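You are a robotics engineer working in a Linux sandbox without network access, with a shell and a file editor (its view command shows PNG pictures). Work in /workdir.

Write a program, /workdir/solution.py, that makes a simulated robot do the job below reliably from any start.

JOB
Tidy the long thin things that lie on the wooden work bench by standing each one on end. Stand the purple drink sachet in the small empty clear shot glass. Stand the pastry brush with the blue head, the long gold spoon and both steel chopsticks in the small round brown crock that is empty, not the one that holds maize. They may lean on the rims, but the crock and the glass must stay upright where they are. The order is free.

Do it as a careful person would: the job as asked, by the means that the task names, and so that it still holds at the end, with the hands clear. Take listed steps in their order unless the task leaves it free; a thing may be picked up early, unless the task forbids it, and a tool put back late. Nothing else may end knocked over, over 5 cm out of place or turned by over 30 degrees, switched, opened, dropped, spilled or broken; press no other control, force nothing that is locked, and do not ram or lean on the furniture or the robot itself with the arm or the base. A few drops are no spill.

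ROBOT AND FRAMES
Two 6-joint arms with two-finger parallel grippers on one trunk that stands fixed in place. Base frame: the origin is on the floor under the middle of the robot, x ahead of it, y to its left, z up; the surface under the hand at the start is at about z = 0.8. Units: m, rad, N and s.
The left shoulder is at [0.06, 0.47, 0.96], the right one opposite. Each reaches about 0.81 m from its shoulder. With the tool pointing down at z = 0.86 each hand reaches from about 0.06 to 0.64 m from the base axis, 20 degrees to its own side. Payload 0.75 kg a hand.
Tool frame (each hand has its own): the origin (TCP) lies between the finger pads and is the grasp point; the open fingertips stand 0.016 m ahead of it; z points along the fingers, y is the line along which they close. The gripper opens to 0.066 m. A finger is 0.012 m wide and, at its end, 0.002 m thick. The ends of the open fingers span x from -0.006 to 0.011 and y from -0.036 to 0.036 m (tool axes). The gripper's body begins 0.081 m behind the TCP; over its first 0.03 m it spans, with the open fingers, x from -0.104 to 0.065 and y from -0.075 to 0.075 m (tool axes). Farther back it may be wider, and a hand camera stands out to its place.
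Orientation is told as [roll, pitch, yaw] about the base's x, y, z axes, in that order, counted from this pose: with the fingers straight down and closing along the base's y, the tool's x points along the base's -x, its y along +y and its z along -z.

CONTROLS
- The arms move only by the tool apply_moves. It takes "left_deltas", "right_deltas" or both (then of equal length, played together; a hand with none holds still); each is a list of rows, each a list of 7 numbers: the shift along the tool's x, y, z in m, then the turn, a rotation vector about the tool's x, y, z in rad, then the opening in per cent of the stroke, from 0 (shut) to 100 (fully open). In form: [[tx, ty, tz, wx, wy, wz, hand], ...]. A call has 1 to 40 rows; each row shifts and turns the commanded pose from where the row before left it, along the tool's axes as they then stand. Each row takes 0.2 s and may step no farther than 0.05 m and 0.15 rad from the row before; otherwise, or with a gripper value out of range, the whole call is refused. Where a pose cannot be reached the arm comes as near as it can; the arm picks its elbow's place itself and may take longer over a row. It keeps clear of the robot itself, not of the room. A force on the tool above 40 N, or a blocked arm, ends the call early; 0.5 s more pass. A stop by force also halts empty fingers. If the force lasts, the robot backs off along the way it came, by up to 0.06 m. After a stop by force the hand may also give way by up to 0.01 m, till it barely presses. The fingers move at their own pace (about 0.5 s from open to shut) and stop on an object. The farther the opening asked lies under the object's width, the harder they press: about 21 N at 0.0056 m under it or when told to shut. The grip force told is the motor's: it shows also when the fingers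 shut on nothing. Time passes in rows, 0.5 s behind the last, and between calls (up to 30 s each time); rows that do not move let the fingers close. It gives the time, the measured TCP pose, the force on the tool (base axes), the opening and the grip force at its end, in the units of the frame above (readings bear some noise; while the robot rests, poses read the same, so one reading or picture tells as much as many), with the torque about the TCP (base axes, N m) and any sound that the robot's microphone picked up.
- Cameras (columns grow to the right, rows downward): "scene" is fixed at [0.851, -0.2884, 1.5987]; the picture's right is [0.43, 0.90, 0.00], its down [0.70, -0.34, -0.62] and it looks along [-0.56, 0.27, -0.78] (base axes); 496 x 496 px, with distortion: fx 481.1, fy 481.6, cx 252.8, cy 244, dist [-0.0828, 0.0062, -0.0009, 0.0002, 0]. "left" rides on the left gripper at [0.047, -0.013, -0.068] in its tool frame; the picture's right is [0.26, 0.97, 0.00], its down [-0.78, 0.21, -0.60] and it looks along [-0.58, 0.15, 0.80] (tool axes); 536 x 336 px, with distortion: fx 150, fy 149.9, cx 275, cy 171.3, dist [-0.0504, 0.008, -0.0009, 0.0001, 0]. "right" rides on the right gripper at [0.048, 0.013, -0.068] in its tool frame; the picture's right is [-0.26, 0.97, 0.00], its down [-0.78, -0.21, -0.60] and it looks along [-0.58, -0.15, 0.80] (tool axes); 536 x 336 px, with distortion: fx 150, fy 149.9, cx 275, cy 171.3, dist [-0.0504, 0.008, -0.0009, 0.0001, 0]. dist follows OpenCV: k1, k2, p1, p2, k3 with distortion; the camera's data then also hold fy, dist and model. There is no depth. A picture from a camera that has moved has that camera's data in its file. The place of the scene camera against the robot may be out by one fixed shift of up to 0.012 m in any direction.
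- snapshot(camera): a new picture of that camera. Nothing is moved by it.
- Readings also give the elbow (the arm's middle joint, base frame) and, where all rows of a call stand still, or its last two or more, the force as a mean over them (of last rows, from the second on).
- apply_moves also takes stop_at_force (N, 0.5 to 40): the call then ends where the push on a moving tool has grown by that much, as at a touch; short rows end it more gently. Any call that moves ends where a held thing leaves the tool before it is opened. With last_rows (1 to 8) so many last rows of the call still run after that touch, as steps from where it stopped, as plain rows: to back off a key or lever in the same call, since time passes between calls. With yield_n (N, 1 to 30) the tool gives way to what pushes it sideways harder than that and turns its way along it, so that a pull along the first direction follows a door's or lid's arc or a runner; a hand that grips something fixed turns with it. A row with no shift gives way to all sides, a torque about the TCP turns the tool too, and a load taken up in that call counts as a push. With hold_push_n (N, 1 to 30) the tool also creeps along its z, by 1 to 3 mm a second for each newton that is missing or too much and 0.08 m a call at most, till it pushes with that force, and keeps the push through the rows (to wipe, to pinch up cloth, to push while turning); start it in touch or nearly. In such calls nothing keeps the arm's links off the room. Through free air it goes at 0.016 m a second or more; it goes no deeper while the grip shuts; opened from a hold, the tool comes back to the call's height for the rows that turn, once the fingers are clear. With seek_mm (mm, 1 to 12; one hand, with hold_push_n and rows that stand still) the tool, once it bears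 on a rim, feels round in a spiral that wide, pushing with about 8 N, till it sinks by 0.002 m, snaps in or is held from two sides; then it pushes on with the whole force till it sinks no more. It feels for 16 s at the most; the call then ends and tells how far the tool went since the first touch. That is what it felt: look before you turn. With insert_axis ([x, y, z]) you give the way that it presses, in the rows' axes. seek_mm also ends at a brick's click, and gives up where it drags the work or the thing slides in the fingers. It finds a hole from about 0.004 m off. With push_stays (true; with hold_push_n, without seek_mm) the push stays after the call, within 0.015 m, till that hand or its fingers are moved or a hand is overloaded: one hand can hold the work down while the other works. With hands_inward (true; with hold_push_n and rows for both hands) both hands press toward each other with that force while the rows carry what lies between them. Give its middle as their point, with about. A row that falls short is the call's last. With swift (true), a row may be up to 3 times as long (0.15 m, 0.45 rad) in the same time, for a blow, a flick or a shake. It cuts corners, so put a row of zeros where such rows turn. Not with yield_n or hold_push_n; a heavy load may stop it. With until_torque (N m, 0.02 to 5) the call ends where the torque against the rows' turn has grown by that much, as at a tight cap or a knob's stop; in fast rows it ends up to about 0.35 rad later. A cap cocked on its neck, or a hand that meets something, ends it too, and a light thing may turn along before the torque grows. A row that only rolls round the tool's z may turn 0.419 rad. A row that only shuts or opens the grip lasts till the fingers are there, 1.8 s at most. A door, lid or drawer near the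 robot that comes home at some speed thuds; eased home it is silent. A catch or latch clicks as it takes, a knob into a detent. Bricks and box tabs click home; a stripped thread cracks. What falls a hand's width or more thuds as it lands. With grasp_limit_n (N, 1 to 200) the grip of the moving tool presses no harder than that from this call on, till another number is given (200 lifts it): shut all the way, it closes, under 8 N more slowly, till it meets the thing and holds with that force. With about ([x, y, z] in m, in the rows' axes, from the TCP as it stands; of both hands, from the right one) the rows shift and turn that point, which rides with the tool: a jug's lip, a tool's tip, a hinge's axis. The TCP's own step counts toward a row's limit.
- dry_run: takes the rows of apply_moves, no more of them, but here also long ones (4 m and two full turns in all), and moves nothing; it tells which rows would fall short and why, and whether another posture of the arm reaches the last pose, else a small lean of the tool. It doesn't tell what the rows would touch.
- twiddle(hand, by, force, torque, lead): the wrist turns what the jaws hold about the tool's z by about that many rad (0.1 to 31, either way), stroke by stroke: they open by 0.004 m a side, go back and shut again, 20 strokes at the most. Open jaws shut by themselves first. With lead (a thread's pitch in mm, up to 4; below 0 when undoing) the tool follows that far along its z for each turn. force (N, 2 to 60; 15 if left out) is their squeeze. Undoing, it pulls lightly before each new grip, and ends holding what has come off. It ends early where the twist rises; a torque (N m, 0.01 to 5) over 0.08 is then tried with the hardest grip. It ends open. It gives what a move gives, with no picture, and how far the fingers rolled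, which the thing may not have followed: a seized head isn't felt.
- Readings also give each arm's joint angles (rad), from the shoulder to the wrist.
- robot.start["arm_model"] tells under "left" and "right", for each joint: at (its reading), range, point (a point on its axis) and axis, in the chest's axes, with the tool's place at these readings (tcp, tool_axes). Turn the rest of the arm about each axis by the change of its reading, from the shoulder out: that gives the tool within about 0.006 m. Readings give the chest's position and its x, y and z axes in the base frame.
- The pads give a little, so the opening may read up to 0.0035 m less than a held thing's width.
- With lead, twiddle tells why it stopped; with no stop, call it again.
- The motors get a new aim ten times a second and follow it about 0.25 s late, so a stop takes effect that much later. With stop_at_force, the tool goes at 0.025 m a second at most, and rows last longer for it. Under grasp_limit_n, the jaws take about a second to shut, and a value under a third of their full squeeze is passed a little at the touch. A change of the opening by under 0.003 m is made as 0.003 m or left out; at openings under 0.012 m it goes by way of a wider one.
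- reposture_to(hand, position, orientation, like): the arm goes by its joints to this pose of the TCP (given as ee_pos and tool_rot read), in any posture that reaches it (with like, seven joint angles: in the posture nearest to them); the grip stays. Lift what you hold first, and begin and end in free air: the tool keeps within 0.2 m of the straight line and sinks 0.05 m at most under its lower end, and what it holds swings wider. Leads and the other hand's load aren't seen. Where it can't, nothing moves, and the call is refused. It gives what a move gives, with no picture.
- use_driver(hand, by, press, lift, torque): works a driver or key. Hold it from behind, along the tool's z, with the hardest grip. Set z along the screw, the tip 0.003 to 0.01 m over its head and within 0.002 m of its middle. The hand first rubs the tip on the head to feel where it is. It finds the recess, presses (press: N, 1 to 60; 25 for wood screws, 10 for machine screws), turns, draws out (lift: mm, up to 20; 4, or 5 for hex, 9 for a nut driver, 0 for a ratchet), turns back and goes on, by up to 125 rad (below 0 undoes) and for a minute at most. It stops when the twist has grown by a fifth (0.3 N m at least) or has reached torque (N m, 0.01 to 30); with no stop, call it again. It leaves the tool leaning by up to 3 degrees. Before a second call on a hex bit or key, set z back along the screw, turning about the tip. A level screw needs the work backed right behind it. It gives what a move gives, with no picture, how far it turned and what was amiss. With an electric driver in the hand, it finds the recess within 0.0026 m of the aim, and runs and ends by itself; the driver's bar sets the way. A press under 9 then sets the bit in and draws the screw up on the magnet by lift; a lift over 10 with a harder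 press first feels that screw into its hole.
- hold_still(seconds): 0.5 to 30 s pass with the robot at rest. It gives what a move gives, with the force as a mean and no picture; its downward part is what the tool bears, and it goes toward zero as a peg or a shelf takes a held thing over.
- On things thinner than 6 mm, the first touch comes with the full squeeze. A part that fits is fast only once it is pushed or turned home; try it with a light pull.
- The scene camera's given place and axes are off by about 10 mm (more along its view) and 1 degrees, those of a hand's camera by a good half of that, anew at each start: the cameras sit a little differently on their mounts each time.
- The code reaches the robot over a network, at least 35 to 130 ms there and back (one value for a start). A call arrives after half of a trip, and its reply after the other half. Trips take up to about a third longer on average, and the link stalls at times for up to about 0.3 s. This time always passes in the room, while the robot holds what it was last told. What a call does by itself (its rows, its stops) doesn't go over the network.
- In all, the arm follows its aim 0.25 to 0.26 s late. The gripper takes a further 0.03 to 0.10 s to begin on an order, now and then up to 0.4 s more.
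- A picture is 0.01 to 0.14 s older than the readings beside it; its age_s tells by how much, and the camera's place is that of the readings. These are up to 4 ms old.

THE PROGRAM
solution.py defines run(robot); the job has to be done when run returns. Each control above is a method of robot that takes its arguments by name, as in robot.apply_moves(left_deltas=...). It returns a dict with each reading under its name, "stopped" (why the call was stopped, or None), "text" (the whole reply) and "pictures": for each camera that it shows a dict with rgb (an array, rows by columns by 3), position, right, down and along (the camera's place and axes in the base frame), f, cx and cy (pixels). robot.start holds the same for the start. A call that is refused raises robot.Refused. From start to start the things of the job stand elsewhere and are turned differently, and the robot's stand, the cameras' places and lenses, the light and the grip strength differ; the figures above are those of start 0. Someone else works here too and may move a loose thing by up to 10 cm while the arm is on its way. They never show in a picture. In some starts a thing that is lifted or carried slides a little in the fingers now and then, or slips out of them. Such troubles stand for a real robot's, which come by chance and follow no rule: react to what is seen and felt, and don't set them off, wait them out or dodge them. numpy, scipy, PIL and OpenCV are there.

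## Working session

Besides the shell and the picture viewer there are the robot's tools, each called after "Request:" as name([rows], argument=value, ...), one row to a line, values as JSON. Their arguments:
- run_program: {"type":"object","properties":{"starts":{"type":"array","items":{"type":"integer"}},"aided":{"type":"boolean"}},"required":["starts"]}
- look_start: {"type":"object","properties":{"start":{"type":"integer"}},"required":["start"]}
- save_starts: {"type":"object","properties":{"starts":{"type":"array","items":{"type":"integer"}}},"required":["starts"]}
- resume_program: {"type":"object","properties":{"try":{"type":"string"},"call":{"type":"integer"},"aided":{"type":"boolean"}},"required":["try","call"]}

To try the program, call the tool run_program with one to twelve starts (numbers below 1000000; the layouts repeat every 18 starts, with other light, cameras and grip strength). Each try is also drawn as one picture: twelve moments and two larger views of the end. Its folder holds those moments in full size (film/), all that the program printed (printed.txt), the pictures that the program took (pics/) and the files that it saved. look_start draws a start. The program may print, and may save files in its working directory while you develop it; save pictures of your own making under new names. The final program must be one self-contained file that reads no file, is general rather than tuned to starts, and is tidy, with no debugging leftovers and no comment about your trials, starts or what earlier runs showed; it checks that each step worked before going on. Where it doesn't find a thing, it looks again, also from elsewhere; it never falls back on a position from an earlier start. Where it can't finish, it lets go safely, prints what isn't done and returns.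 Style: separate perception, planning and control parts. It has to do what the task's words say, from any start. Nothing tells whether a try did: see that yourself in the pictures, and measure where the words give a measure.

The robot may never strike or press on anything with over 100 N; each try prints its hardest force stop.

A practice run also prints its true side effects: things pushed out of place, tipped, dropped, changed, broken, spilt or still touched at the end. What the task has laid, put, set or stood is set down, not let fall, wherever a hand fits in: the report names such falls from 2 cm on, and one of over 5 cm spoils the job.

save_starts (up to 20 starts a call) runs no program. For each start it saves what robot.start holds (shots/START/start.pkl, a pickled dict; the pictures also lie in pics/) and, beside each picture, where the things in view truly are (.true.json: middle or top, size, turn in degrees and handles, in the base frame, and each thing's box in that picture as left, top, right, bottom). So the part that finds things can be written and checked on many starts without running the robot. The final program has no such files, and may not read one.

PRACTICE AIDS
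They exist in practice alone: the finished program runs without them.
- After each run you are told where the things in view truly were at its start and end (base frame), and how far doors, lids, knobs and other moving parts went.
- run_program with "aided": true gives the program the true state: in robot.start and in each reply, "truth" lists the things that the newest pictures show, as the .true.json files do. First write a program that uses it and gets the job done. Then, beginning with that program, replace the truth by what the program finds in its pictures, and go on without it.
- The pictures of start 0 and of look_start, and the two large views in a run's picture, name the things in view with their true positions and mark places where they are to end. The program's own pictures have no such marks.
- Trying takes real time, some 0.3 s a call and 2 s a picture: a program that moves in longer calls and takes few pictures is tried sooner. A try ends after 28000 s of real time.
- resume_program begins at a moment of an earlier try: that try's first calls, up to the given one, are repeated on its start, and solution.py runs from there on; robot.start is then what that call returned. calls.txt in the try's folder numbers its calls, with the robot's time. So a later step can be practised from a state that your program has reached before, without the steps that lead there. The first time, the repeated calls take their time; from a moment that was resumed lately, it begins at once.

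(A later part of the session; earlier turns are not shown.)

```bash
cd /workdir; cat src/p4_see.py
```

```text
# ----------------------------------------------------------------------------------------------------------------
# Perception: finding the things in the pictures
# ----------------------------------------------------------------------------------------------------------------

def soft(value, half):
    """Rises from zero to one, and is a half where the value is `half`. Keeps the sign."""
    return value * np.abs(value) / (value * value + half * half)


def benchlike(tones, slack=1.0):
    """Near one for the tones of the bare bench, and zero for others or for NaN."""
    return np.nan_to_num(1 / (1 + (((tones / np.float32([0.35, 0.25, 0.3])) ** 2).sum(-1) / slack ** 2) ** 3))


def vessel_outline(kind, centres, picture):
    """For vessels at these centres: points on their outlines, the ways out from these, and the share of each."""
    heights, radii = np.array(kind.heights), np.array(kind.outer)
    base = np.c_[centres, np.full(len(centres), BENCH_Z)]
    back = picture.place - base - UP * kind.height / 2
    across = unit(np.cross(UP, back))
    angles = np.linspace(0, 2 * np.pi, 21)[:, None]
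    outward = np.cos(angles) * across[:, None] + np.sin(angles) * np.cross(unit(back), across)[:, None]
    normals = outward + (back * radii.max() / (back ** 2).sum(1, keepdims=True))[:, None]
    level = np.linalg.norm(normals[..., :2], axis=-1, keepdims=True)
    ring = (level * radii + normals[..., 2:] * heights).argmax(-1)[..., None]
    corners = base[:, None] + radii[ring] * normals * [1, 1, 0] / level + heights[ring] * UP
    sides = np.diff(corners, axis=1)
    points = np.concatenate([corners[:, :-1] + share * sides for share in (0.25, 0.75)], 1)
    lengths = np.tile(np.linalg.norm(sides, axis=-1), 2)
    return points, np.tile(unit(outward[:, 1:] + outward[:, :-1]), (2, 1)), lengths / lengths.sum(1, keepdims=True)


def vessel_mouth(kind, centres, picture):
    """Like the outline, for the edge of the mouth. The ways point to its lighter side."""
    radius, height = kind.mouth
    outward = heading(np.linspace(0, 2 * np.pi, 20, endpoint=False))
    middles = np.c_[centres, np.full(len(centres), BENCH_Z + height)]
    back = picture.place - middles
    doubled = kind.clear * ((back * height / back[:, 2:]) @ outward.T > radius - kind.outer[0])
    return middles[:, None] + radius * outward, outward * (1 - 2 * doubled[..., None]), 1 / len(outward)


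def either_side(picture, points, outward):
    """The tones just inside these points and just outside them. NaN where they aren't shown."""
    pixels = picture.project(points)
    step = picture.project(points + 0.001 * outward) - pixels
    step *= 1.3 / np.maximum(np.linalg.norm(step, axis=-1, keepdims=True), 1e-6)
    return sample(picture.tones, pixels - step, np.nan), sample(picture.tones, pixels + step, np.nan)


def vessel_scores(kind, centres, pictures):
    """How much of a vessel's outline and mouth the pictures show at each centre, from 0 for none to 1 for all."""
    total, weight = np.zeros(len(centres)), np.full(len(centres), 1.0)
    for picture in pictures:
        distance = np.linalg.norm(np.c_[centres, np.full(len(centres), BENCH_Z)] - picture.place, axis=1)
        near = np.flatnonzero(distance < 0.45)
        for edge, shade in ((vessel_outline, kind.shade), (vessel_mouth, kind.mouth_shade)) if len(near) else ():
            points, outward, shares = edge(kind, centres[near], picture)
            inside, outside = either_side(picture, points, outward)
            step = (outside - inside) @ np.float32(shade)
            shown = np.isfinite(step) * shares * np.minimum(0.25 / distance[near, None], 1.0) ** 2
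            likely = benchlike(outside) * benchlike(inside, 1.7) if kind.clear else 1.0
            total[near] += (shown * likely * soft(np.nan_to_num(step), 1.0)).sum(1)
            weight[near] += shown.sum(1)
    return total / weight


def peaks(scores, size, count):
    """The indices of the highest local maxima of a map."""
    found = np.argwhere(scores == ndimage.maximum_filter(scores, size))
    return found[np.argsort(-scores[tuple(found.T)])[:count]]


def fit_vessel(vessel, pictures):
    """The vessel near this one that the pictures show best, and its score."""
    best, scores = search(lambda trials: vessel_scores(vessel.kind, trials, pictures), vessel.centre, (0.003, 0.003), 5, 30)
    return Vessel(vessel.kind, best[0]), scores[0]


def vessel_candidates(kind, pictures, low, high):
    """Vessels that the pictures show between these corners, with their scores, the better first."""
    centres = level_grid(np.arange(low[0], high[0], 0.004), np.arange(low[1], high[1], 0.004), 0.0)[..., :2]
    scores = np.array([vessel_scores(kind, row, pictures) for row in centres])
    found = [fit_vessel(Vessel(kind, centres[i, j]), pictures) for i, j in peaks(scores, int(max(kind.outer) / 0.002), 6)]
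    return sorted(found, key=lambda pair: -pair[1])


def holds_maize(vessel, pictures):
    """Whether the vessel's mouth looks light and yellow."""
    points = vessel.top + np.multiply.outer([0.2, 0.45, 0.7], vessel.kind.inner[-1] * heading(np.arange(0.0, 6.0, 0.5)))
    tones = np.array([sample(p.tones, p.project(points), np.nan) for p in pictures if np.linalg.norm(p.place - vessel.top) < 0.4])
    tones = tones[np.isfinite(tones[..., 0])]
    return np.sum((tones[:, 0] > -0.7) & (tones[:, 2] < -0.4)) > 0.3 * len(tones)


def has_moved(vessel, picture):
    """Whether the picture shows the vessel much better elsewhere than in its place."""
    elsewhere = vessel_candidates(vessel.kind, [picture], vessel.centre - 0.12, vessel.centre + 0.12)[0][1]
    return elsewhere > fit_vessel(vessel, [picture])[1] + 0.22


def cross_sections(rods, picture, image):
    """For a batch of rods: the image's values inside, just outside and well outside both edges, at each mark."""
    kind, along = rods.kind, rods.axes[..., 0]
    points = rods.foot[:, None] + kind.marks[:, None] * along[:, None]
    side = unit(np.cross(along, rods.foot - picture.place))
    seen = np.abs(np.einsum("ni,nij->nj", side, rods.axes))
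    half = np.hypot(seen[:, 1:2] * kind.half_width(kind.marks), seen[:, 2:] * kind.thickness / 2)
    pixels = picture.project(points)
    step = (picture.project(points + 0.001 * side[:, None]) - pixels) / 0.001
    scale = np.maximum(np.linalg.norm(step, axis=-1), 1e-6)
    edge = np.maximum(half * scale, 1.2)
    offsets = np.multiply.outer([-1, 1], np.add.outer([-1.2, 1.2, 3.6], edge) / scale).swapaxes(0, 1)
    return sample(image, pixels + offsets[..., None] * step, np.nan)


def edge_evidence(inside, outside, beyond, half):
    """From 0 to 1: how well both edges show, as a step of about `half` or more with calm surroundings."""
    steps = soft(np.linalg.norm(inside - outside, axis=-1), half)
    unrest = soft(np.linalg.norm(outside - beyond, axis=-1), 2 * half)
    return np.sqrt((steps * (1 - 0.7 * unrest)).prod(0))


def lying_evidence(rods, pictures):
    """For a batch of lying rods: the evidence at each mark as a mean over the pictures, and how well it is shown."""
    kind, total, weight = rods.kind, 0.0, 0.0
    for picture in pictures:
        inside, outside, beyond = cross_sections(rods, picture, picture.tones)
        evidence = edge_evidence(inside, outside, beyond, 0.08)
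        for part, tint in kind.split(kind.marks):
            if tint:
                evidence[:, part] *= np.clip(((inside - beyond)[:, :, part] @ tint).min(0), 0.0, 1.0)
        points = rods.foot[0] + kind.marks[:, None] * rods.axes[0, :, 0]
        shown = np.isfinite(evidence) * np.minimum(0.25 / np.linalg.norm(points - picture.place, axis=1), 1.0) ** 3
        total, weight = total + shown * np.nan_to_num(evidence), weight + shown
    return total / np.maximum(weight, 1e-6), weight / (weight + 0.2)


def fit_lying(rod, pictures, leeway):
    """The lying rod near this one, and about `leeway` along it, that the pictures show best.

    With it come the evidence at each of its marks and how well each is shown.
    """
    kind = rod.kind
    near = sorted(pictures, key=lambda p: -(p.shows(rod.at(kind.marks)).mean() / np.linalg.norm(p.place - rod.middle) ** 3))[:6]

    def moved(changes):
        return Rod.lying(kind, rod.place + changes @ (rod.axes.T * [[1], [1], [2 / kind.length]]))

    def score(changes):
        evidence, shown = lying_evidence(moved(changes), near)
        return (shown * (evidence - 0.2)).mean(1)

    best = search(score, np.zeros(3), [leeway, 0.003, 0.003], 6, 80)[0]
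    best = search(score, best, [leeway, 0.0003, 0.0003], 3, 50)[0][:1]
    evidence, shown = lying_evidence(moved(best), near)
    return moved(best[0]), evidence[0], shown[0]


def mean_evidence(evidence, shown):
    return (evidence * shown).sum() / (shown.sum() + 1)


def fit_newcomer(rod, centre, normal, ranges, pictures, counts):
    """Finds a rod that the second of two pictures from one place shows and the first doesn't. Gives the evidence too.

    It lies in the plane of this rod that has this normal, turned about the centre, shifted sideways and slid along itself
    within the ranges. `counts` tells of points whether they can be expected to show.
    """
    before, after = pictures
    change, sideways = after.tones - before.tones, unit(np.cross(normal, rod.axes[:, 0]))

    def moved(changes):
        angle, shift, slide = np.clip(changes, -np.array(ranges), ranges).T
        turns = turn(np.outer(angle, normal))
        feet = centre + np.outer(shift, sideways) + apply(turns, rod.foot - centre + np.outer(slide, rod.axes[:, 0]))
        return Rod(rod.kind, feet, turns @ rod.axes)

    def judge(changes):
        rods = moved(changes)
        evidence = edge_evidence(*cross_sections(rods, after, change), 0.12)
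        points = rods.foot[:, None] + rod.kind.marks[:, None] * rods.axes[:, None, :, 0]
        return np.nan_to_num(evidence), np.isfinite(evidence) & counts(points)

    def score(changes):
        evidence, shown = judge(changes)
        return (shown * (evidence - 0.2)).sum(1) - ((changes / ranges) ** 2).sum(1)

    grid = level_grid(np.arange(-ranges[0], ranges[0], 0.012), np.arange(-ranges[1], ranges[1], 0.001), 0.0).reshape(-1, 3)
    best = search(score, grid[np.argsort(-score(grid))[:6]], [0.008, 0.0006, 0.5 * ranges[2]], 6, 120)[0][:1]
    found = moved(best)
    return Rod(rod.kind, found.foot[0], found.axes[0]), mean_evidence(*judge(best))


def fit_held(held, pose, vessel, pictures):
    """How a rod (tool frame) sits in the fingers, in which it may have turned and slid, and the evidence for that."""
    tips = pose[0] + pose[1] @ held.at((np.array([np.mean(TIP_X), 0.0, TIP_Z]) - held.foot) @ held.axes[:, 0])

    def counts(points):
        return (np.linalg.norm(points - tips, axis=-1) > 0.015) & (points[..., 2] > vessel.top[2])

    rod, evidence = fit_newcomer(held.placed(*pose), tips, pose[1][:, 1], (0.6, 0.006, 0.03), pictures, counts)
    return rod.seen_from(*pose), evidence


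def fit_standing(rod, vessel, pictures):
    """How a rod that was let go in this pose now stands out of the vessel's mouth, and the evidence for that."""
    centre = rod.at_height(vessel.top[2])
    sight = unit((centre - pictures[0].place) * [1, 1, 0])
    return fit_newcomer(rod, centre, sight, (0.8, 1.5 * vessel.kind.inner[-1], 0.03), pictures,
                        lambda points: points[..., 2] > vessel.top[2])


class Mosaic:
    """The bench from straight above, blended from many pictures. Near, steep and unhidden views count most."""

    CELL = 0.002
    POINTS = level_grid(np.arange(0.2, 0.8, CELL), np.arange(-0.72, 0.72, CELL), BENCH_Z + 0.003)

    def __init__(self, pictures, edge=None):
        self.pictures = pictures
        total, weight, views = 0.0, 1e-3, 0
        for picture in pictures:
            tones = sample(picture.tones, picture.project(self.POINTS), np.nan)
            fade = np.minimum(ndimage.distance_transform_edt(np.isfinite(tones[..., 0])) / 10, 1.0)
            tones = np.nan_to_num(tones)
            nearness = 0.25 * (picture.place[2] - BENCH_Z) / ((self.POINTS - picture.place) ** 2).sum(-1)
            share = fade * nearness ** 3 * np.exp(2 * np.minimum(tones[..., 0], 0.0))
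            total, weight, views = total + share[..., None] * tones, weight + share, views + fade * (nearness > 0.3)
        self.tones = (total / weight[..., None]).astype(np.float32)
        self.bare = benchlike(self.tones, 1.5) * (weight > 0.002)
        self.well_seen = views > 2.5
        self.edge = self.front_edge() if edge is None else edge
        self.on_bench = self.POINTS[..., 0] > np.polyval(self.edge, self.POINTS[..., 1])

    def front_edge(self):
        """The line (x as a polynomial of y) where the floor ends and the bare bench begins."""
        steps = cv2.filter2D(benchlike(self.tones), -1, np.repeat([-1.0, 1.0], 12)[:, None] * np.ones(15))
        xs, ys = self.POINTS[steps[:125].argmax(0), 0, 0], self.POINTS[0, :, 1]
        line = np.array([0.0, np.median(xs)])
        for slack in (0.03, 0.015, 0.008, 0.004):
            line = np.polyfit(ys, xs, 1, w=1 / (1 + ((xs - np.polyval(line, ys)) / slack) ** 2))
        return line

    def at(self, image, points):
        return sample(image.astype(np.float32), (points[..., 1::-1] - self.POINTS[0, 0, 1::-1]) / self.CELL)

    def proposals(self, kind, known, count):
        """Places where a lying rod's outline, tint and bare surroundings match best, and how bare the latter are."""
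        unknown = ndimage.binary_erosion(self.on_bench, iterations=2)
        for thing in known:
            unknown &= thing.distance(self.POINTS) > 0.004
        slopes = np.gradient(self.tones, axis=(0, 1)) * unknown[..., None]
        local = (self.tones - cv2.blur(self.tones, (35, 35))) * unknown[..., None]
        bare = np.where(unknown, self.bare, 0.9)
        reach = self.CELL * round((kind.length / 2 + 0.03) / self.CELL)
        offsets = level_grid(*[np.arange(-reach, reach + 1e-6, self.CELL)] * 2, 0.0)

        def mean_over(image, weights):
            return cv2.filter2D(image.astype(np.float32), -1, weights / weights[weights > 0].sum())

        best = np.zeros((3,) + bare.shape)
        for bearing in np.radians(np.arange(0, 180 if kind.reversible else 360, 2.5)):
            station = offsets @ heading(bearing) + kind.length / 2
            beside = np.abs(offsets @ heading(bearing + np.pi / 2)) - kind.half_width(station)
            past = np.abs(station - kind.length / 2) - kind.length / 2
            outline = np.exp(-(beside / self.CELL) ** 2) * (past < 0.03)
            shares = [(outline * part) / (outline * part).sum() for part, _ in kind.split(station)]
            across = np.linalg.norm(np.cos(bearing) * slopes[1] - np.sin(bearing) * slopes[0], axis=-1)
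            along = np.linalg.norm(np.cos(bearing) * slopes[0] + np.sin(bearing) * slopes[1], axis=-1)
            match = mean_over(soft(across - along, 0.03).clip(0.0),
                              np.mean(shares, 0) - 0.3 * outline * (past > 0) / outline[past > 0].sum())
            for part, tint in kind.split(station):
                if tint:
                    match += 0.5 * mean_over(np.clip(local @ tint, -1.0, 1.0), part & (beside < 0))
            around = mean_over(bare, np.abs(np.maximum(beside, past) - 0.016) < 0.006)
            best = np.where(match * around > best[0], [match * around, np.full(bare.shape, bearing), around], best)
        return [(Rod.lying(kind, np.r_[self.POINTS[i, j, :2], best[1, i, j]]), best[2, i, j]) for i, j in peaks(best[0], 21, count)]

    def find_lying(self, kind, known):
        """The best rod of this kind that is none of the known things, and the evidence for the weaker of its parts."""
        found = [(None, 0.0)]
        for proposal, around in self.proposals(kind, known, 6):
            rod, evidence, shown = fit_lying(proposal, self.pictures, 0.012)
            if all(np.mean(thing.distance(rod.at(kind.marks)) < 0.003) < 0.4 for thing in known):
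                found.append((rod, around * min(mean_evidence(evidence[part], shown[part]) for part, _ in kind.split(kind.marks))))
        return max(found, key=lambda pair: pair[1])

    def clutter(self, known):
        """All else on the bench: whatever doesn't look bare, taken to be the taller the farther back it lies."""
        counted = (self.bare * self.on_bench + 1e-3).astype(np.float32)[..., None]
        shade = ndimage.gaussian_filter(self.tones * counted, (15, 15, 0)) / ndimage.gaussian_filter(counted, (15, 15, 0))
        solid = self.on_bench & self.well_seen & (benchlike(self.tones - shade, 0.6) < 0.5)
        for thing in known:
            solid &= thing.distance(self.POINTS + 0.02 * UP) > (0.04 if thing.kind == CROCK else 0.022)
        parts, _ = ndimage.label(ndimage.binary_opening(solid, np.ones((6, 6))))
        solid = (parts > 0) & (np.bincount(parts.ravel())[parts] * self.CELL ** 2 > 0.03 ** 2)
        solid |= self.on_bench & (np.abs(self.POINTS[..., :2]).max(-1) > 0.7)
        narrow = ndimage.distance_transform_edt(~solid) * self.CELL < 0.1
        depth = ndimage.distance_transform_edt(narrow) * self.CELL - 0.1
        heights = (depth > -0.008) * np.interp(depth, [0.04, 0.09], [BENCH_Z + 0.09, BENCH_Z + 0.2])
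        return Clutter(self.at(heights, np.minimum(level_grid(Clutter.X, Clutter.Y, 0.0), self.POINTS[-2, -2])))
```

```bash
cd /workdir; cat src/p5_plan.py
```

```text
# ----------------------------------------------------------------------------------------------------------------
# Planning
# ----------------------------------------------------------------------------------------------------------------

def gripper_balls(opening):
    """Balls (x, y, z, radius; tool frame) that cover the gripper, the fingers' first."""
    balls = []
    for back, radius in ((0.002, 0.0015), (0.008, 0.003), (0.018, 0.005), (0.032, 0.008), (0.05, 0.012), (0.075, 0.017)):
        edges = (TIP_X[0] - FINGER_FLARE * back + radius, TIP_X[1] + FINGER_FLARE * back - radius)
        balls += [(x, side * (opening / 2 + radius), TIP_Z - back, radius) for x in edges for side in (-1, 1)]
    balls += [(x, y, -0.096, 0.019) for x in (-0.016, 0.016) for y in (-0.06, -0.03, 0.0, 0.03, 0.06)]
    balls += [(0.053, y, -0.08, 0.018) for y in (-0.012, 0.012)]
    balls += [(-0.05, 0.0, -0.115, 0.024), (-0.083, 0.0, -0.107, 0.033), (0.0, 0.0, -0.125, 0.04), (0.0, 0.0, -0.165, 0.04)]
    return np.array(balls)


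FINGER_BALLS = 24
ARM_BALLS = 11


def distance_to_balls(points, balls):
    middles, radii = balls
    flat = points.reshape(-1, 3)
    parts = np.array_split(flat, 1 + len(flat) // 5000)
    return np.concatenate([(spatial.distance.cdist(part, middles) - radii).min(1) for part in parts]).reshape(points.shape[:-1])


def shortfall(have, wanted, least):
    """Zero where there is as much as wanted, one at the least that will do, infinite under that."""
    return np.where(have >= least, (np.maximum(wanted - have, 0.0) / (wanted - least)) ** 2, np.inf)


def grip_axes(side, tilt):
    """A gripped rod's axes in the tool frame: its foot is on this side (x), and the fingers lean toward it."""
    along = np.array([-side * np.cos(tilt), 0.0, -np.sin(tilt)])
    face = np.array([side * np.sin(tilt), 0.0, -np.cos(tilt)])
    return np.stack([along, np.cross(face, along), face], -1)


def tool_for(held, foot, axes):
    """The tool poses that bring a held rod (tool frame) to these feet and axes."""
    tool = axes @ held.axes.T
    return foot - apply(tool, held.foot), tool


@dataclass
class Grasp:
    hand: str
    rod: Rod
    held: Rod
    station: float
    opening: float
    posture: np.ndarray
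    cost: float


@dataclass
class Placement:
    rod: Rod
    cost: float


@dataclass
class View:
    posture: np.ndarray
    place: np.ndarray


class Planner:
    """Chooses grasps, places and routes that keep the arms and what they hold clear of everything known."""

    HOVER = 0.045
    RETREAT = 0.05
    RELEASE_GAP = 0.012

    def __init__(self, models, world):
        self.models, self.world = models, world
        self.random = np.random.default_rng(0)

    def balls(self, hand, q, opening):
        """Middles and radii of balls that cover gripper and arm in these postures."""
        model, gripper = self.models[hand], gripper_balls(opening)
        elbow, wrist, tcp, _, tool = model.frames(q)
        links = [wrist + (elbow - wrist) * k for k in np.linspace(0, 1, 7)]
        links += [elbow + (model.shoulder - elbow) * k for k in np.linspace(0.2, 0.8, ARM_BALLS - 7)]
        middles = np.concatenate([tcp[..., None, :] + gripper[:, :3] @ np.swapaxes(tool, -1, -2), np.stack(links, -2)], -2)
        return middles, np.r_[gripper[:, 3], [0.036] * 4, [0.045] * (ARM_BALLS - 4)]

    def distance(self, points):
        """How far points are from the clutter, the vessels and what stands in them."""
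        things = [self.world.clutter, *self.world.vessels.values(), *self.world.standing]
        return np.min([thing.distance(points) for thing in things], 0)

    def strain(self, hand, q):
        """A cost for postures near a joint's end, a stretched elbow or a straight wrist."""
        low, high = self.models[hand].limits.T
        cost = shortfall(np.minimum(q - low, high - q).min(-1), 0.2, 0.07)
        cost = cost + shortfall(q[..., 2], 0.95, 0.3) + shortfall(q[..., 4], 0.6, 0.22) + shortfall(-q[..., 4], -1.7, -1.95)
        return cost

    def grasps(self, rod):
        """The ways to pick a lying rod up."""
        ends = [rod, rod.reversed()] if rod.kind.reversible else [rod]
        options = itertools.product(HANDS, ends, (-1, 1), np.radians([-15, 0, 10, 20, 30, 40]), rod.kind.grips)
        return filter(None, (self.grasp(*option) for option in options))

    def grasp(self, hand, rod, side, tilt, station):
        kind, axes = rod.kind, grip_axes(side, tilt)
        corner = np.mean(TIP_X) if tilt == 0 else TIP_X[int(side * tilt < 0)]
        between = np.array([corner, 0.0, TIP_Z]) + axes[:, 2] * kind.thickness / 2
        held = Rod(kind, between - axes[:, 0] * station, axes)
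        tcp, tool = tool_for(held, rod.foot, rod.axes)
        q = self.models[hand].solve(tcp + np.outer([0.0, 0.5 * self.HOVER, 1.3 * self.HOVER], UP), tool)
        cost = self.strain(hand, q).max() + 0.3 * tilt ** 2 + 30 * (station - kind.grips[0]) ** 2
        if not np.isfinite(cost):
            return None
        others = [other for other in self.world.lying if np.linalg.norm(other.middle - rod.middle) > 1e-6]
        choices = []
        for gap in (0.012, 0.008, 0.005):
            opening = 2 * (kind.half_width(station) + gap)
            middles, radii = self.balls(hand, q, opening)
            free = np.min([self.distance(middles)] + [other.distance(middles) for other in others], 0) - radii
            body = np.minimum(free, middles[..., 2] - radii - BENCH_Z)[:, FINGER_BALLS:]
            choices.append((shortfall(free[:, :FINGER_BALLS].min(), 0.01, 0.0005) + 2 * shortfall(body.min(), 0.03, 0.006)
                            + 0.5 * shortfall(gap, 0.012, 0.004), opening))
        crowding, opening = min(choices)
        return Grasp(hand, rod, held, station, opening, q[0], cost + crowding) if np.isfinite(crowding) else None

    def stands(self, kind, vessel):
        """Feet and axes of a rod that stands in the vessel and all but leans on its rim, and a cost for each."""
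        offsets = vessel.kind.inner[0] * np.array([1.0, 0.8, 0.6, 0.4]) - 0.006 - 0.6 * kind.half_width(0.02)
        grid = np.meshgrid(np.radians(np.arange(0, 360, 15)), np.radians([0, 20, -20, 40, -40, 180, 160, 200]), offsets)
        bearing, twist, offset = (values.ravel() for values in grid)
        rise, inner = np.array(vessel.kind.heights[-2:]) - vessel.kind.floor, np.array(vessel.kind.inner[-2:])
        rise, inner = rise[rise > 0], inner[rise > 0]
        half = kind.half_width(rise)
        rim = np.sqrt(inner ** 2 - np.outer(np.cos(twist), half) ** 2) - np.outer(np.abs(np.sin(twist)), half)
        lean = np.arctan((rim - kind.thickness / 2 - 0.002 - offset[:, None]) / rise).min(1)
        face = -heading(bearing + twist)
        upright = np.stack([np.broadcast_to(UP, face.shape), np.cross(face, UP), face], -1)
        axes = turn(np.cross(UP, heading(bearing)) * lean[:, None]) @ upright
        corner = kind.half_width(0.0) * np.abs(axes[:, 2, 1]) + kind.thickness / 2 * np.abs(axes[:, 2, 2])
        feet = np.r_[vessel.centre, BENCH_Z + vessel.kind.floor + 0.002] + heading(bearing) * offset[:, None] + np.outer(corner, UP)
        cost = 20 * kind.half_width(0.02) * np.sin(twist) ** 2 + 0.1 * (1 - np.cos(twist))
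        if vessel.kind == GLASS:
            return feet, axes, cost + shortfall(lean, 0.25, 0.12)
        return feet, axes, cost + shortfall(lean, 0.16, 0.1) + 0.15 * (1 - np.cos(bearing)) + 70 * (offset.max() - offset)

    @staticmethod
    def drop(home):
        """How far a rod's foot goes down from over the rim to the floor."""
        return home.height - home.floor + 0.02

    def room_costs(self, kind, vessel, feet, axes):
        """A cost for how near a rod comes to the wall and to the other rods as it is lowered to these places."""
        cloud = feet[:, None] + kind.cloud() @ np.swapaxes(axes, -1, -2)
        points = cloud[:, None] + np.multiply.outer(np.linspace(0, self.drop(vessel.kind), 9), UP)[:, None]
        wall = vessel.room(points[:, :, kind.cloud()[:, 0] < 0.5 * vessel.kind.height]).min((1, 2)) - kind.thickness / 2
        cost = 2 * shortfall(wall, 0.008, -0.002)
        for other in self.world.standing:
            cost = cost + 3 * shortfall(other.distance(points).min((1, 2)) - kind.thickness / 2, 0.008, -0.02)
        return cost

    def options(self, kind, like=None):
        """The stands that have room, with their costs. Those near a given rod's are preferred."""
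        vessel = self.world.vessels[kind.home]
        feet, axes, cost = self.stands(kind, vessel)
        cost = cost + self.room_costs(kind, vessel, feet, axes)
        if like:
            cost = cost + 2 * np.linalg.norm(axes - like.axes, axis=(1, 2))
        return feet[np.isfinite(cost)], axes[np.isfinite(cost)], cost[np.isfinite(cost)]

    def stops(self, hand, held, feet, axes):
        """Postures on the way down into the vessel and on the way back from the rod, for these stands."""
        tcp, tool = tool_for(held, feet, axes)
        places = [tcp + share * self.drop(held.kind.home) * UP for share in (1.0, 0.65, 0.3, 0.0)]
        places += [tcp - share * self.RETREAT * tool[..., 2] for share in (0.5, 1.0)]
        return self.models[hand].solve(np.stack(places, -2), tool[..., None, :, :])

    def placement(self, hand, held, start, options, other=None):
        """The best way to stand a held rod in its vessel, or None. `other` holds the balls of the other arm."""
        feet, axes, cost = options
        q = self.stops(hand, held, feet, axes)
        cost = cost + self.strain(hand, q).max(1) + shortfall(-np.ptp(q[..., 3], axis=1), -0.4, -1.2)
        cost = cost + 0.04 * np.abs(np.nan_to_num(q[:, 0]) - start).sum(1)
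        best = np.argsort(cost)[:60]
        best = best[np.isfinite(cost[best])]
        if not len(best):
            return None
        middles, radii = self.balls(hand, q[best], 2 * held.kind.half_width(0.1) + self.RELEASE_GAP)
        free = np.minimum(self.distance(middles), middles[..., 2] - BENCH_Z)
        free = ((np.minimum(free, distance_to_balls(middles, other)) if other else free) - radii).min(1)
        total = cost[best] + 2 * shortfall(free[:, :FINGER_BALLS].min(1), 0.022, 0.004)
        total = total + 2 * shortfall(free[:, FINGER_BALLS:].min(1), 0.035, 0.008)
        k = best[total.argmin()]
        return Placement(Rod(held.kind, feet[k], axes[k]), total.min()) if np.isfinite(total.min()) else None

    def pick_and_place(self, rods):
        """Of all grasps on these rods of one kind: the one that is best together with its placement, or None."""
        options, best, best_cost = self.options(rods[0].kind), None, np.inf
        for grasp in sorted([grasp for rod in rods for grasp in self.grasps(rod)], key=lambda grasp: grasp.cost):
            if grasp.cost + options[2].min(initial=np.inf) >= best_cost:
                break
            placement = self.placement(grasp.hand, grasp.held, grasp.posture, options)
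            if placement and grasp.cost + placement.cost < best_cost:
                best, best_cost = (grasp, placement), grasp.cost + placement.cost
        return best

    def clearance(self, hand, q, opening, other, held=None):
        """How far the arm and its load are from everything, in these postures. `other` is the other arm's balls."""
        middles, radii = self.balls(hand, q, opening)
        if held:
            tcp, tool = self.models[hand].pose(q)
            stations = np.linspace(0.0, held.kind.length, 10)
            load = tcp[..., None, :] + held.at(stations) @ np.swapaxes(tool, -1, -2)
            middles = np.concatenate([middles, load], -2)
            radii = np.r_[radii, np.maximum(held.kind.half_width(stations + 0.01), 0.006)]
        free = np.minimum(self.distance(middles), middles[..., 2] - BENCH_Z - 0.005) - radii
        return np.minimum(free, distance_to_balls(middles, other) - radii - 0.01).min(-1)

    def route(self, hand, start, goal, opening, other, held=None):
        """A smooth free path of postures, or None. A load is carried low and over the bench."""
        model = self.models[hand]
        low, high = model.limits.T + [[0.08], [-0.08]]
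        low[2], low[4], high[4] = 0.85, 0.25, 1.9
        ends = self.clearance(hand, np.array([start, goal]), opening, other, held)

        def judge(handles, count):
            t = np.linspace(0, 1, count)[:, None]
            paths = ((1 - t) ** 3 * start + t ** 3 * goal
                     + 3 * t * (1 - t) * ((1 - t) * handles[:, None, 0] + t * handles[:, None, 1]))
            tcp, tool = model.pose(paths)
            steps = np.linalg.norm(np.diff(tcp, axis=1), axis=-1) + 0.05 * np.abs(np.diff(paths, axis=1)).sum(-1)
            gone = np.pad(np.cumsum(steps, 1), ((0, 0), (1, 0)))
            allowed = np.minimum(ends[0] - 0.003 + 0.2 * gone, ends[1] - 0.003 + 0.2 * (gone[:, -1:] - gone))
            free = self.clearance(hand, paths, opening, other, held)
            cost = gone[:, -1] + 60 * np.maximum(np.minimum(allowed, 0.04) - free, 0.0).max(1)
            if held:
                middle = tcp + apply(tool, held.middle)
                margin = np.minimum(middle[..., 0] - np.polyval(self.world.edge, middle[..., 1]),
                                    self.world.clutter.distance(middle * [1, 1, 0] + (BENCH_Z + 0.01) * UP))
                cost = cost + (4 * (middle[..., 2] - BENCH_Z) + 15 * np.maximum(0.07 - margin, 0.0)).mean(1)
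            return cost, paths, (free >= np.minimum(allowed, 0.015)).all(1)

        straight = np.array([(2 * start + goal) / 3, (start + 2 * goal) / 3])
        _, paths, free = judge(straight[None], 80)
        if not held and self.clearance(hand, paths[0], opening, other).min() >= min(0.04, ends.min() - 0.002):
            return paths[0]
        raised = [np.clip(handles - lift * np.array([0, 1, -0.4, 0, 0, 0]), low, high)
                  for handles in (straight, np.array([start, goal])) for lift in (0.0, 0.25, 0.5, 0.9)]
        for scale in (1.0, 1.5, 2.0, 3.0):
            best, spread = np.array(raised), scale * np.array([0.25, 0.25, 0.3, 0.4, 0.3, 0.4])
            for _ in range(6):
                handles = best[self.random.integers(len(best), size=80)] + spread * self.random.normal(size=(80, 2, 6))
                handles = np.concatenate([best, np.clip(handles, low, high)])
                best, spread = handles[np.argsort(judge(handles, 28)[0])[:6]], spread * 0.7
            cost, paths, free = judge(best, 120)
            if free.any():
                return paths[np.where(free, cost, np.inf).argmin()]
        return None


class Viewfinder:
    """Picks postures from which one hand's camera sees given points well."""

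    def __init__(self, planner, hand, mount, picture):
        self.planner, self.hand, self.picture = planner, hand, picture
        self.open = cv2.erode(picture.free.astype(np.float32), np.ones((15, 15)), borderValue=0)
        model, count = planner.models[hand], 200000
        tcp = planner.random.uniform([0.24, -0.2, 0.87], [0.62, 0.62, 1.14], (count, 3)) * [1, SIDE[hand], 1]
        tool = Rotation.from_quat(planner.random.normal(size=(count, 4))).as_matrix()
        q = model.solve(tcp, tool)
        good = (planner.strain(hand, q) < 0.5) & (q[:, 2] > 0.85) & (tool[:, 2, 2] < 0.2)
        self.postures, self.places, self.axes = q[good], (tcp + tool @ mount[0])[good], (tool @ mount[1])[good]

    def choose(self, points, facing, reach, start, other, taken):
        """A view of the points from about `reach` away, about along `facing` or against it and unlike those from the places taken.

        `other` holds the balls of the other arm. None if there is no free one.
        """
        rays = points - self.places[:, None]
        shown = (sample(self.open, self.picture.pixels(rays @ self.axes)) > 0.5).mean(1)
        sight = unit(rays.mean(1))
        distance = np.linalg.norm(rays, axis=-1).mean(1) / reach
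        score = shown ** 6 * (0.35 + np.abs(sight @ facing)) * np.minimum(distance ** 2, 1 / distance)
        score *= np.clip(1 - 1.5 * sight[:, 2], 0.3, 1.5) / (1 + 0.07 * np.abs(self.postures - start).sum(1))
        for place in taken:
            score *= np.minimum(np.linalg.norm(sight - unit(points.mean(0) - place), axis=1) / 0.45, 1.0)
        best, best_score = None, 0.0
        for batch in np.split(np.argsort(-score)[:6000], 30):
            if score[batch[0]] <= best_score:
                break
            scores = score[batch] * self.unhindered(batch, points, other)
            if scores.max() > best_score:
                k, best_score = batch[scores.argmax()], scores.max()
                best = View(self.postures[k], self.places[k])
        return best

    def unhindered(self, which, points, other):
        """Zero for postures that are not free, and else less than one by how much of the view is hidden."""
        free = self.planner.clearance(self.hand, self.postures[which], STROKE, other) > 0.03
        lines = points[:, None] + (self.places[which, None] - points)[:, :, None] * np.geomspace(0.08, 0.85, 14)[:, None]
        hidden = (np.minimum(self.planner.distance(lines), distance_to_balls(lines, other)) <= 0.003).any(-1)
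        return free * (1.001 - hidden.mean(1)) ** 4
```

```bash
cd /workdir; cat src/p6_ctl.py
```

```text
# ----------------------------------------------------------------------------------------------------------------
# Control
# ----------------------------------------------------------------------------------------------------------------

class Setback(Exception):
    """A step did not work."""


class Stop(Setback):
    """The robot ended a move early."""


class Arm:
    """Moves one arm through true postures. It leads each joint by what friction and weight hold it back."""

    FRICTION = np.array([0.003, 0.016, 0.008, 0.003, 0.0035, 0.0033])
    SAG = np.array([0.0, 0.04, 0.025, 0.035, 0.025, 0.0])
    LEARNING = np.array([0.12, 0.25, 0.2, 0.08, 0.1, 0.05])

    def __init__(self, robot, hand, model, calibration):
        self.robot, self.hand, self.model, self.calibration = robot, hand, model, calibration
        self.reply = robot.start
        self.friction, self.bias, self.way = self.FRICTION.copy(), np.zeros(6), np.zeros(6)
        self.opening, self.held = STROKE, None
        self.command = self.read() + self.lead(self.read(), self.way)
        self.in_step = False

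    def read(self):
        return self.model.posture(self.reply[self.hand + "_joint angles"])

    @property
    def posture(self):
        return self.read() + self.calibration.offsets(self.hand)

    @property
    def pose(self):
        return self.model.pose(self.posture)

    @property
    def gap(self):
        return self.reply[self.hand + "_opening"]

    def lead(self, q, way):
        points, axes = self.model.joint_axes(q)
        levers = (np.cross(self.model.pose(q)[0][..., None, :] - points, UP) * axes).sum(-1)
        return self.SAG * levers + self.bias + self.friction * way

    def regain_step(self):
        """Sets the commanded pose anew, for rows count from it and a stop leaves it unknown."""
        self.command = self.read() + self.lead(self.read(), self.way)
        tcp, tool = self.model.pose(self.command)
        try:
            self.reply = self.robot.reposture_to(
                hand=self.hand, position=tcp.tolist(), like=self.model.readings(self.command).tolist(),
                orientation=Rotation.from_matrix(tool @ TOOL_DOWN).as_euler("xyz").tolist())
            self.in_step = not self.reply["stopped"]
        except self.robot.Refused:
            self.in_step = False

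    def send(self, commands, **options):
        """Plays commanded postures, one to a row."""
        for first in range(0, len(commands), 40):
            part = np.vstack([self.command, commands[first:first + 40]])
            tcp, tool = self.model.pose(part)
            back = np.swapaxes(tool[:-1], -1, -2)
            rows = np.c_[apply(back, np.diff(tcp, axis=0)), turn_vector(back @ tool[1:]),
                         np.full(len(back), 100 * min(self.opening / STROKE, 1.0))]
            try:
                self.reply = self.robot.apply_moves(**{self.hand + "_deltas": rows.tolist()}, **options)
            except self.robot.Refused as refusal:
                raise Setback(f"a move was refused: {refusal}") from refusal
            self.command = part[-1]
            if self.reply["stopped"]:
                self.way[:], self.in_step = 0.0, False
                self.command = self.read() + self.lead(self.read(), self.way)
                raise Stop(f"the {self.hand} arm was stopped: {self.reply['stopped']}")

    def paced(self, path, speed):
        """The time in rows at which each posture of a path is due, at this speed in m/s."""
        tcp, tool = self.model.pose(path)
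        turns = np.linalg.norm(turn_vector(np.swapaxes(tool[:-1], -1, -2) @ tool[1:]), axis=-1)
        steps = np.maximum(np.linalg.norm(np.diff(tcp, axis=0), axis=-1),
                           np.maximum(0.3 * turns, 0.25 * np.abs(np.diff(path, axis=0)).max(-1)))
        return np.r_[0.0, np.cumsum(steps / (0.2 * speed) + 1e-9)]

    def follow(self, path, speed, free=True, **options):
        """Goes through a path of postures with a soft start and end. In free air it learns from what it misses by."""
        if not self.in_step:
            self.regain_step()
        due = self.paced(path, speed)
        ramp = np.minimum(np.arange(1, np.ceil(due[-1]) + 2), 2)
        pace = np.cumsum(np.minimum(ramp, ramp[::-1]))
        aims = np.stack([np.interp(pace / pace[-1] * due[-1], due, angles) for angles in path.T], -1)
        commands = [self.command]
        for last, aim in zip(np.vstack([path[:1], aims]), aims):
            self.way = np.clip(self.way + (aim - last) / 0.0008, -1.0, 1.0)
            command = aim - self.calibration.offsets(self.hand) + self.lead(aim, self.way)
            count = int(self.paced(np.array([commands[-1], command]), 0.21)[-1]) + 1
            commands += list(np.linspace(commands[-1], command, count + 1)[1:])
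        self.send(np.array(commands[1:]), **options)
        if free:
            miss = self.LEARNING * np.clip(path[-1] - self.posture, -0.01, 0.01) * (np.abs(self.way) == 1)
            self.bias = np.clip(self.bias + miss, -0.025, 0.025)
            self.friction = np.clip(self.friction + miss * self.way, 0.0, 2 * self.FRICTION)

    def glide(self, tcp, tool, speed, start=None, **options):
        """Goes to a pose along a straight line, from where it is or from where it was last aimed."""
        here, axes = (self.pose[0] if start is None else start), self.pose[1] if start is None else tool
        shares = np.linspace(0, 1, 16)[:, None]
        path = self.model.solve(here + shares * (tcp - here), axes @ turn(shares * turn_vector(axes.T @ tool)))
        path[:, [3, 5]] = np.unwrap(np.vstack([self.posture, path])[:, [3, 5]], axis=0)[1:]
        if not np.isfinite(path).all():
            raise Setback(f"the {self.hand} arm can't reach along its way")
        self.follow(path, speed, **options)

    def settle(self, tcp, tool, speed, tolerance, point=np.zeros(3)):
        """Brings the hand to a pose, till a point that rides with it is within the tolerance of its place."""
        for tries in range(5):
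            here, axes = self.pose
            miss = np.linalg.norm((here + axes @ point - tcp - tool @ point) * [1.0, 1.0, 0.5])
            if miss < tolerance * (1 + 0.15 * tries) or tries == 4:
                return miss
            self.glide(tcp, tool, speed)

    def ease(self):
        """Takes the push off whatever the hand rests on, and leaves the hand where it is."""
        self.way = -0.4 * self.way
        self.send(np.array([self.read() + self.lead(self.read(), self.way)]))

    def grip(self, opening, **options):
        self.opening = opening
        self.send(np.array([self.command] * 3), **options)

    def look(self):
        data = self.robot.snapshot(camera=self.hand)["pictures"][self.hand]
        return self.calibration.correct(Picture(data, self.hand, self.read()))


class Rig:
    """Both arms, with their calibration and the planner that keeps them clear."""

    SURVEY = ((0.40, -0.35, 1.03, 30, 30, -140), (0.40, 0.02, 1.01, 40, 40, -100), (0.48, 0.015, 1.01, -10, 50, 180),
              (0.38, -0.25, 1.01, 20, 30, 140), (0.44, -0.34, 1.00, 0, 30, 80), (0.49, -0.50, 1.00, 10, 10, -40),
              (0.45, -0.26, 1.01, 10, 20, -20), (0.425, 0.045, 1.03, 40, 30, -30), (0.44, -0.40, 1.01, -10, 30, -160),
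              (0.475, -0.175, 1.02, 30, -10, -120))
    REST = (0.30, -0.50, 1.10, 0, 0, 0)

    def __init__(self, robot):
        start = robot.start
        chest = np.array(start["chest position"]), np.array(start["chest axes"])
        models = {hand: ArmModel(start["arm_model"][hand], *chest) for hand in HANDS}
        mounts = {}
        for hand in HANDS:
            camera = Picture(start["pictures"][hand], hand, None)
            tool = Rotation.from_euler("xyz", start[hand + "_tool_rot"]).as_matrix() @ TOOL_DOWN
            mounts[hand] = (camera.place - start[hand + "_ee_pos"]) @ tool, tool.T @ camera.axes
        self.calibration = Calibration(models, mounts)
        self.arms = {hand: Arm(robot, hand, models[hand], self.calibration) for hand in HANDS}
        self.world = World(Clutter(np.full((len(Clutter.X), len(Clutter.Y)), 0.93)))
        self.planner = Planner(models, self.world)

    def other(self, arm):
        return self.arms[HANDS[1 - HANDS.index(arm.hand)]]

    def balls(self, arm):
        return self.planner.balls(arm.hand, arm.posture, STROKE)

    def mirrored(self, arm, pose):
        """The posture for a pose (place, and angles in degrees) that is given for the right hand."""
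        x, y, z, roll, pitch, yaw = pose
        flip = -SIDE[arm.hand]
        tool = Rotation.from_euler("xyz", [flip * roll, pitch, flip * yaw], degrees=True).as_matrix() @ TOOL_DOWN
        return arm.model.solve(np.array([x, flip * y, z]), tool)

    def travel(self, arm, goal):
        """Goes to a posture by a free way. Friction alone can read as a push, so after a stop it tries more slowly."""
        for speed in (0.1 if arm.held else 0.19, 0.06):
            path = self.planner.route(arm.hand, arm.posture, goal, max(arm.opening, arm.gap), self.balls(self.other(arm)), arm.held)
            if path is None:
                raise Setback(f"no free way for the {arm.hand} arm")
            try:
                return arm.follow(path, speed)
            except Stop as stop:
                if "force" not in str(stop) or speed == 0.06:
                    raise

    def rest(self, arm):
        goal = self.mirrored(arm, self.REST)
        if np.abs(goal - arm.posture).max() > 0.1:
            self.travel(arm, goal)

    def survey(self):
        """Pictures of the whole bench from both hands."""
        pictures = []
        for arm in self.arms.values():
            self.rest(self.other(arm))
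            arm.opening = STROKE
            for pose in self.SURVEY:
                self.travel(arm, self.mirrored(arm, pose))
                pictures.append(arm.look())
        self.rest(arm)
        return pictures

    def calibrate(self, pictures):
        agreeing = self.calibration.fit(pictures)
        self.viewfinders = {hand: Viewfinder(self.planner, hand, self.calibration.mount(hand),
                                             next(p for p in pictures if p.hand == hand)) for hand in HANDS}
        return agreeing

    def post(self, arm, points, facing, reach, busy, taken):
        """Takes the arm to where its camera sees these points, clear of the busy balls and away from places taken."""
        taken = list(taken)
        for _ in range(3):
            goal = self.viewfinders[arm.hand].choose(points, facing, reach, arm.posture, busy, taken)
            if goal is None:
                break
            taken.append(goal.place)
            arm.opening = STROKE
            try:
                return self.travel(arm, goal.posture)
            except Setback:
                continue
        raise Setback(f"no good place for the {arm.hand} camera")

    def inspect(self, points, count, taken):
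        """Pictures of these points from above, from new places, without what stands in the vessels."""
        arm, pictures = self.arms["right" if points[:, 1].mean() < 0 else "left"], []
        self.rest(self.other(arm))
        for _ in range(count):
            self.post(arm, points, UP, 0.29, self.balls(self.other(arm)), [p.place for p in [*taken, *pictures]])
            pictures.append(arm.look())
            for rod in self.world.standing:
                pictures[-1].blank(rod.at(rod.kind.marks), 0.018)
        return pictures
```

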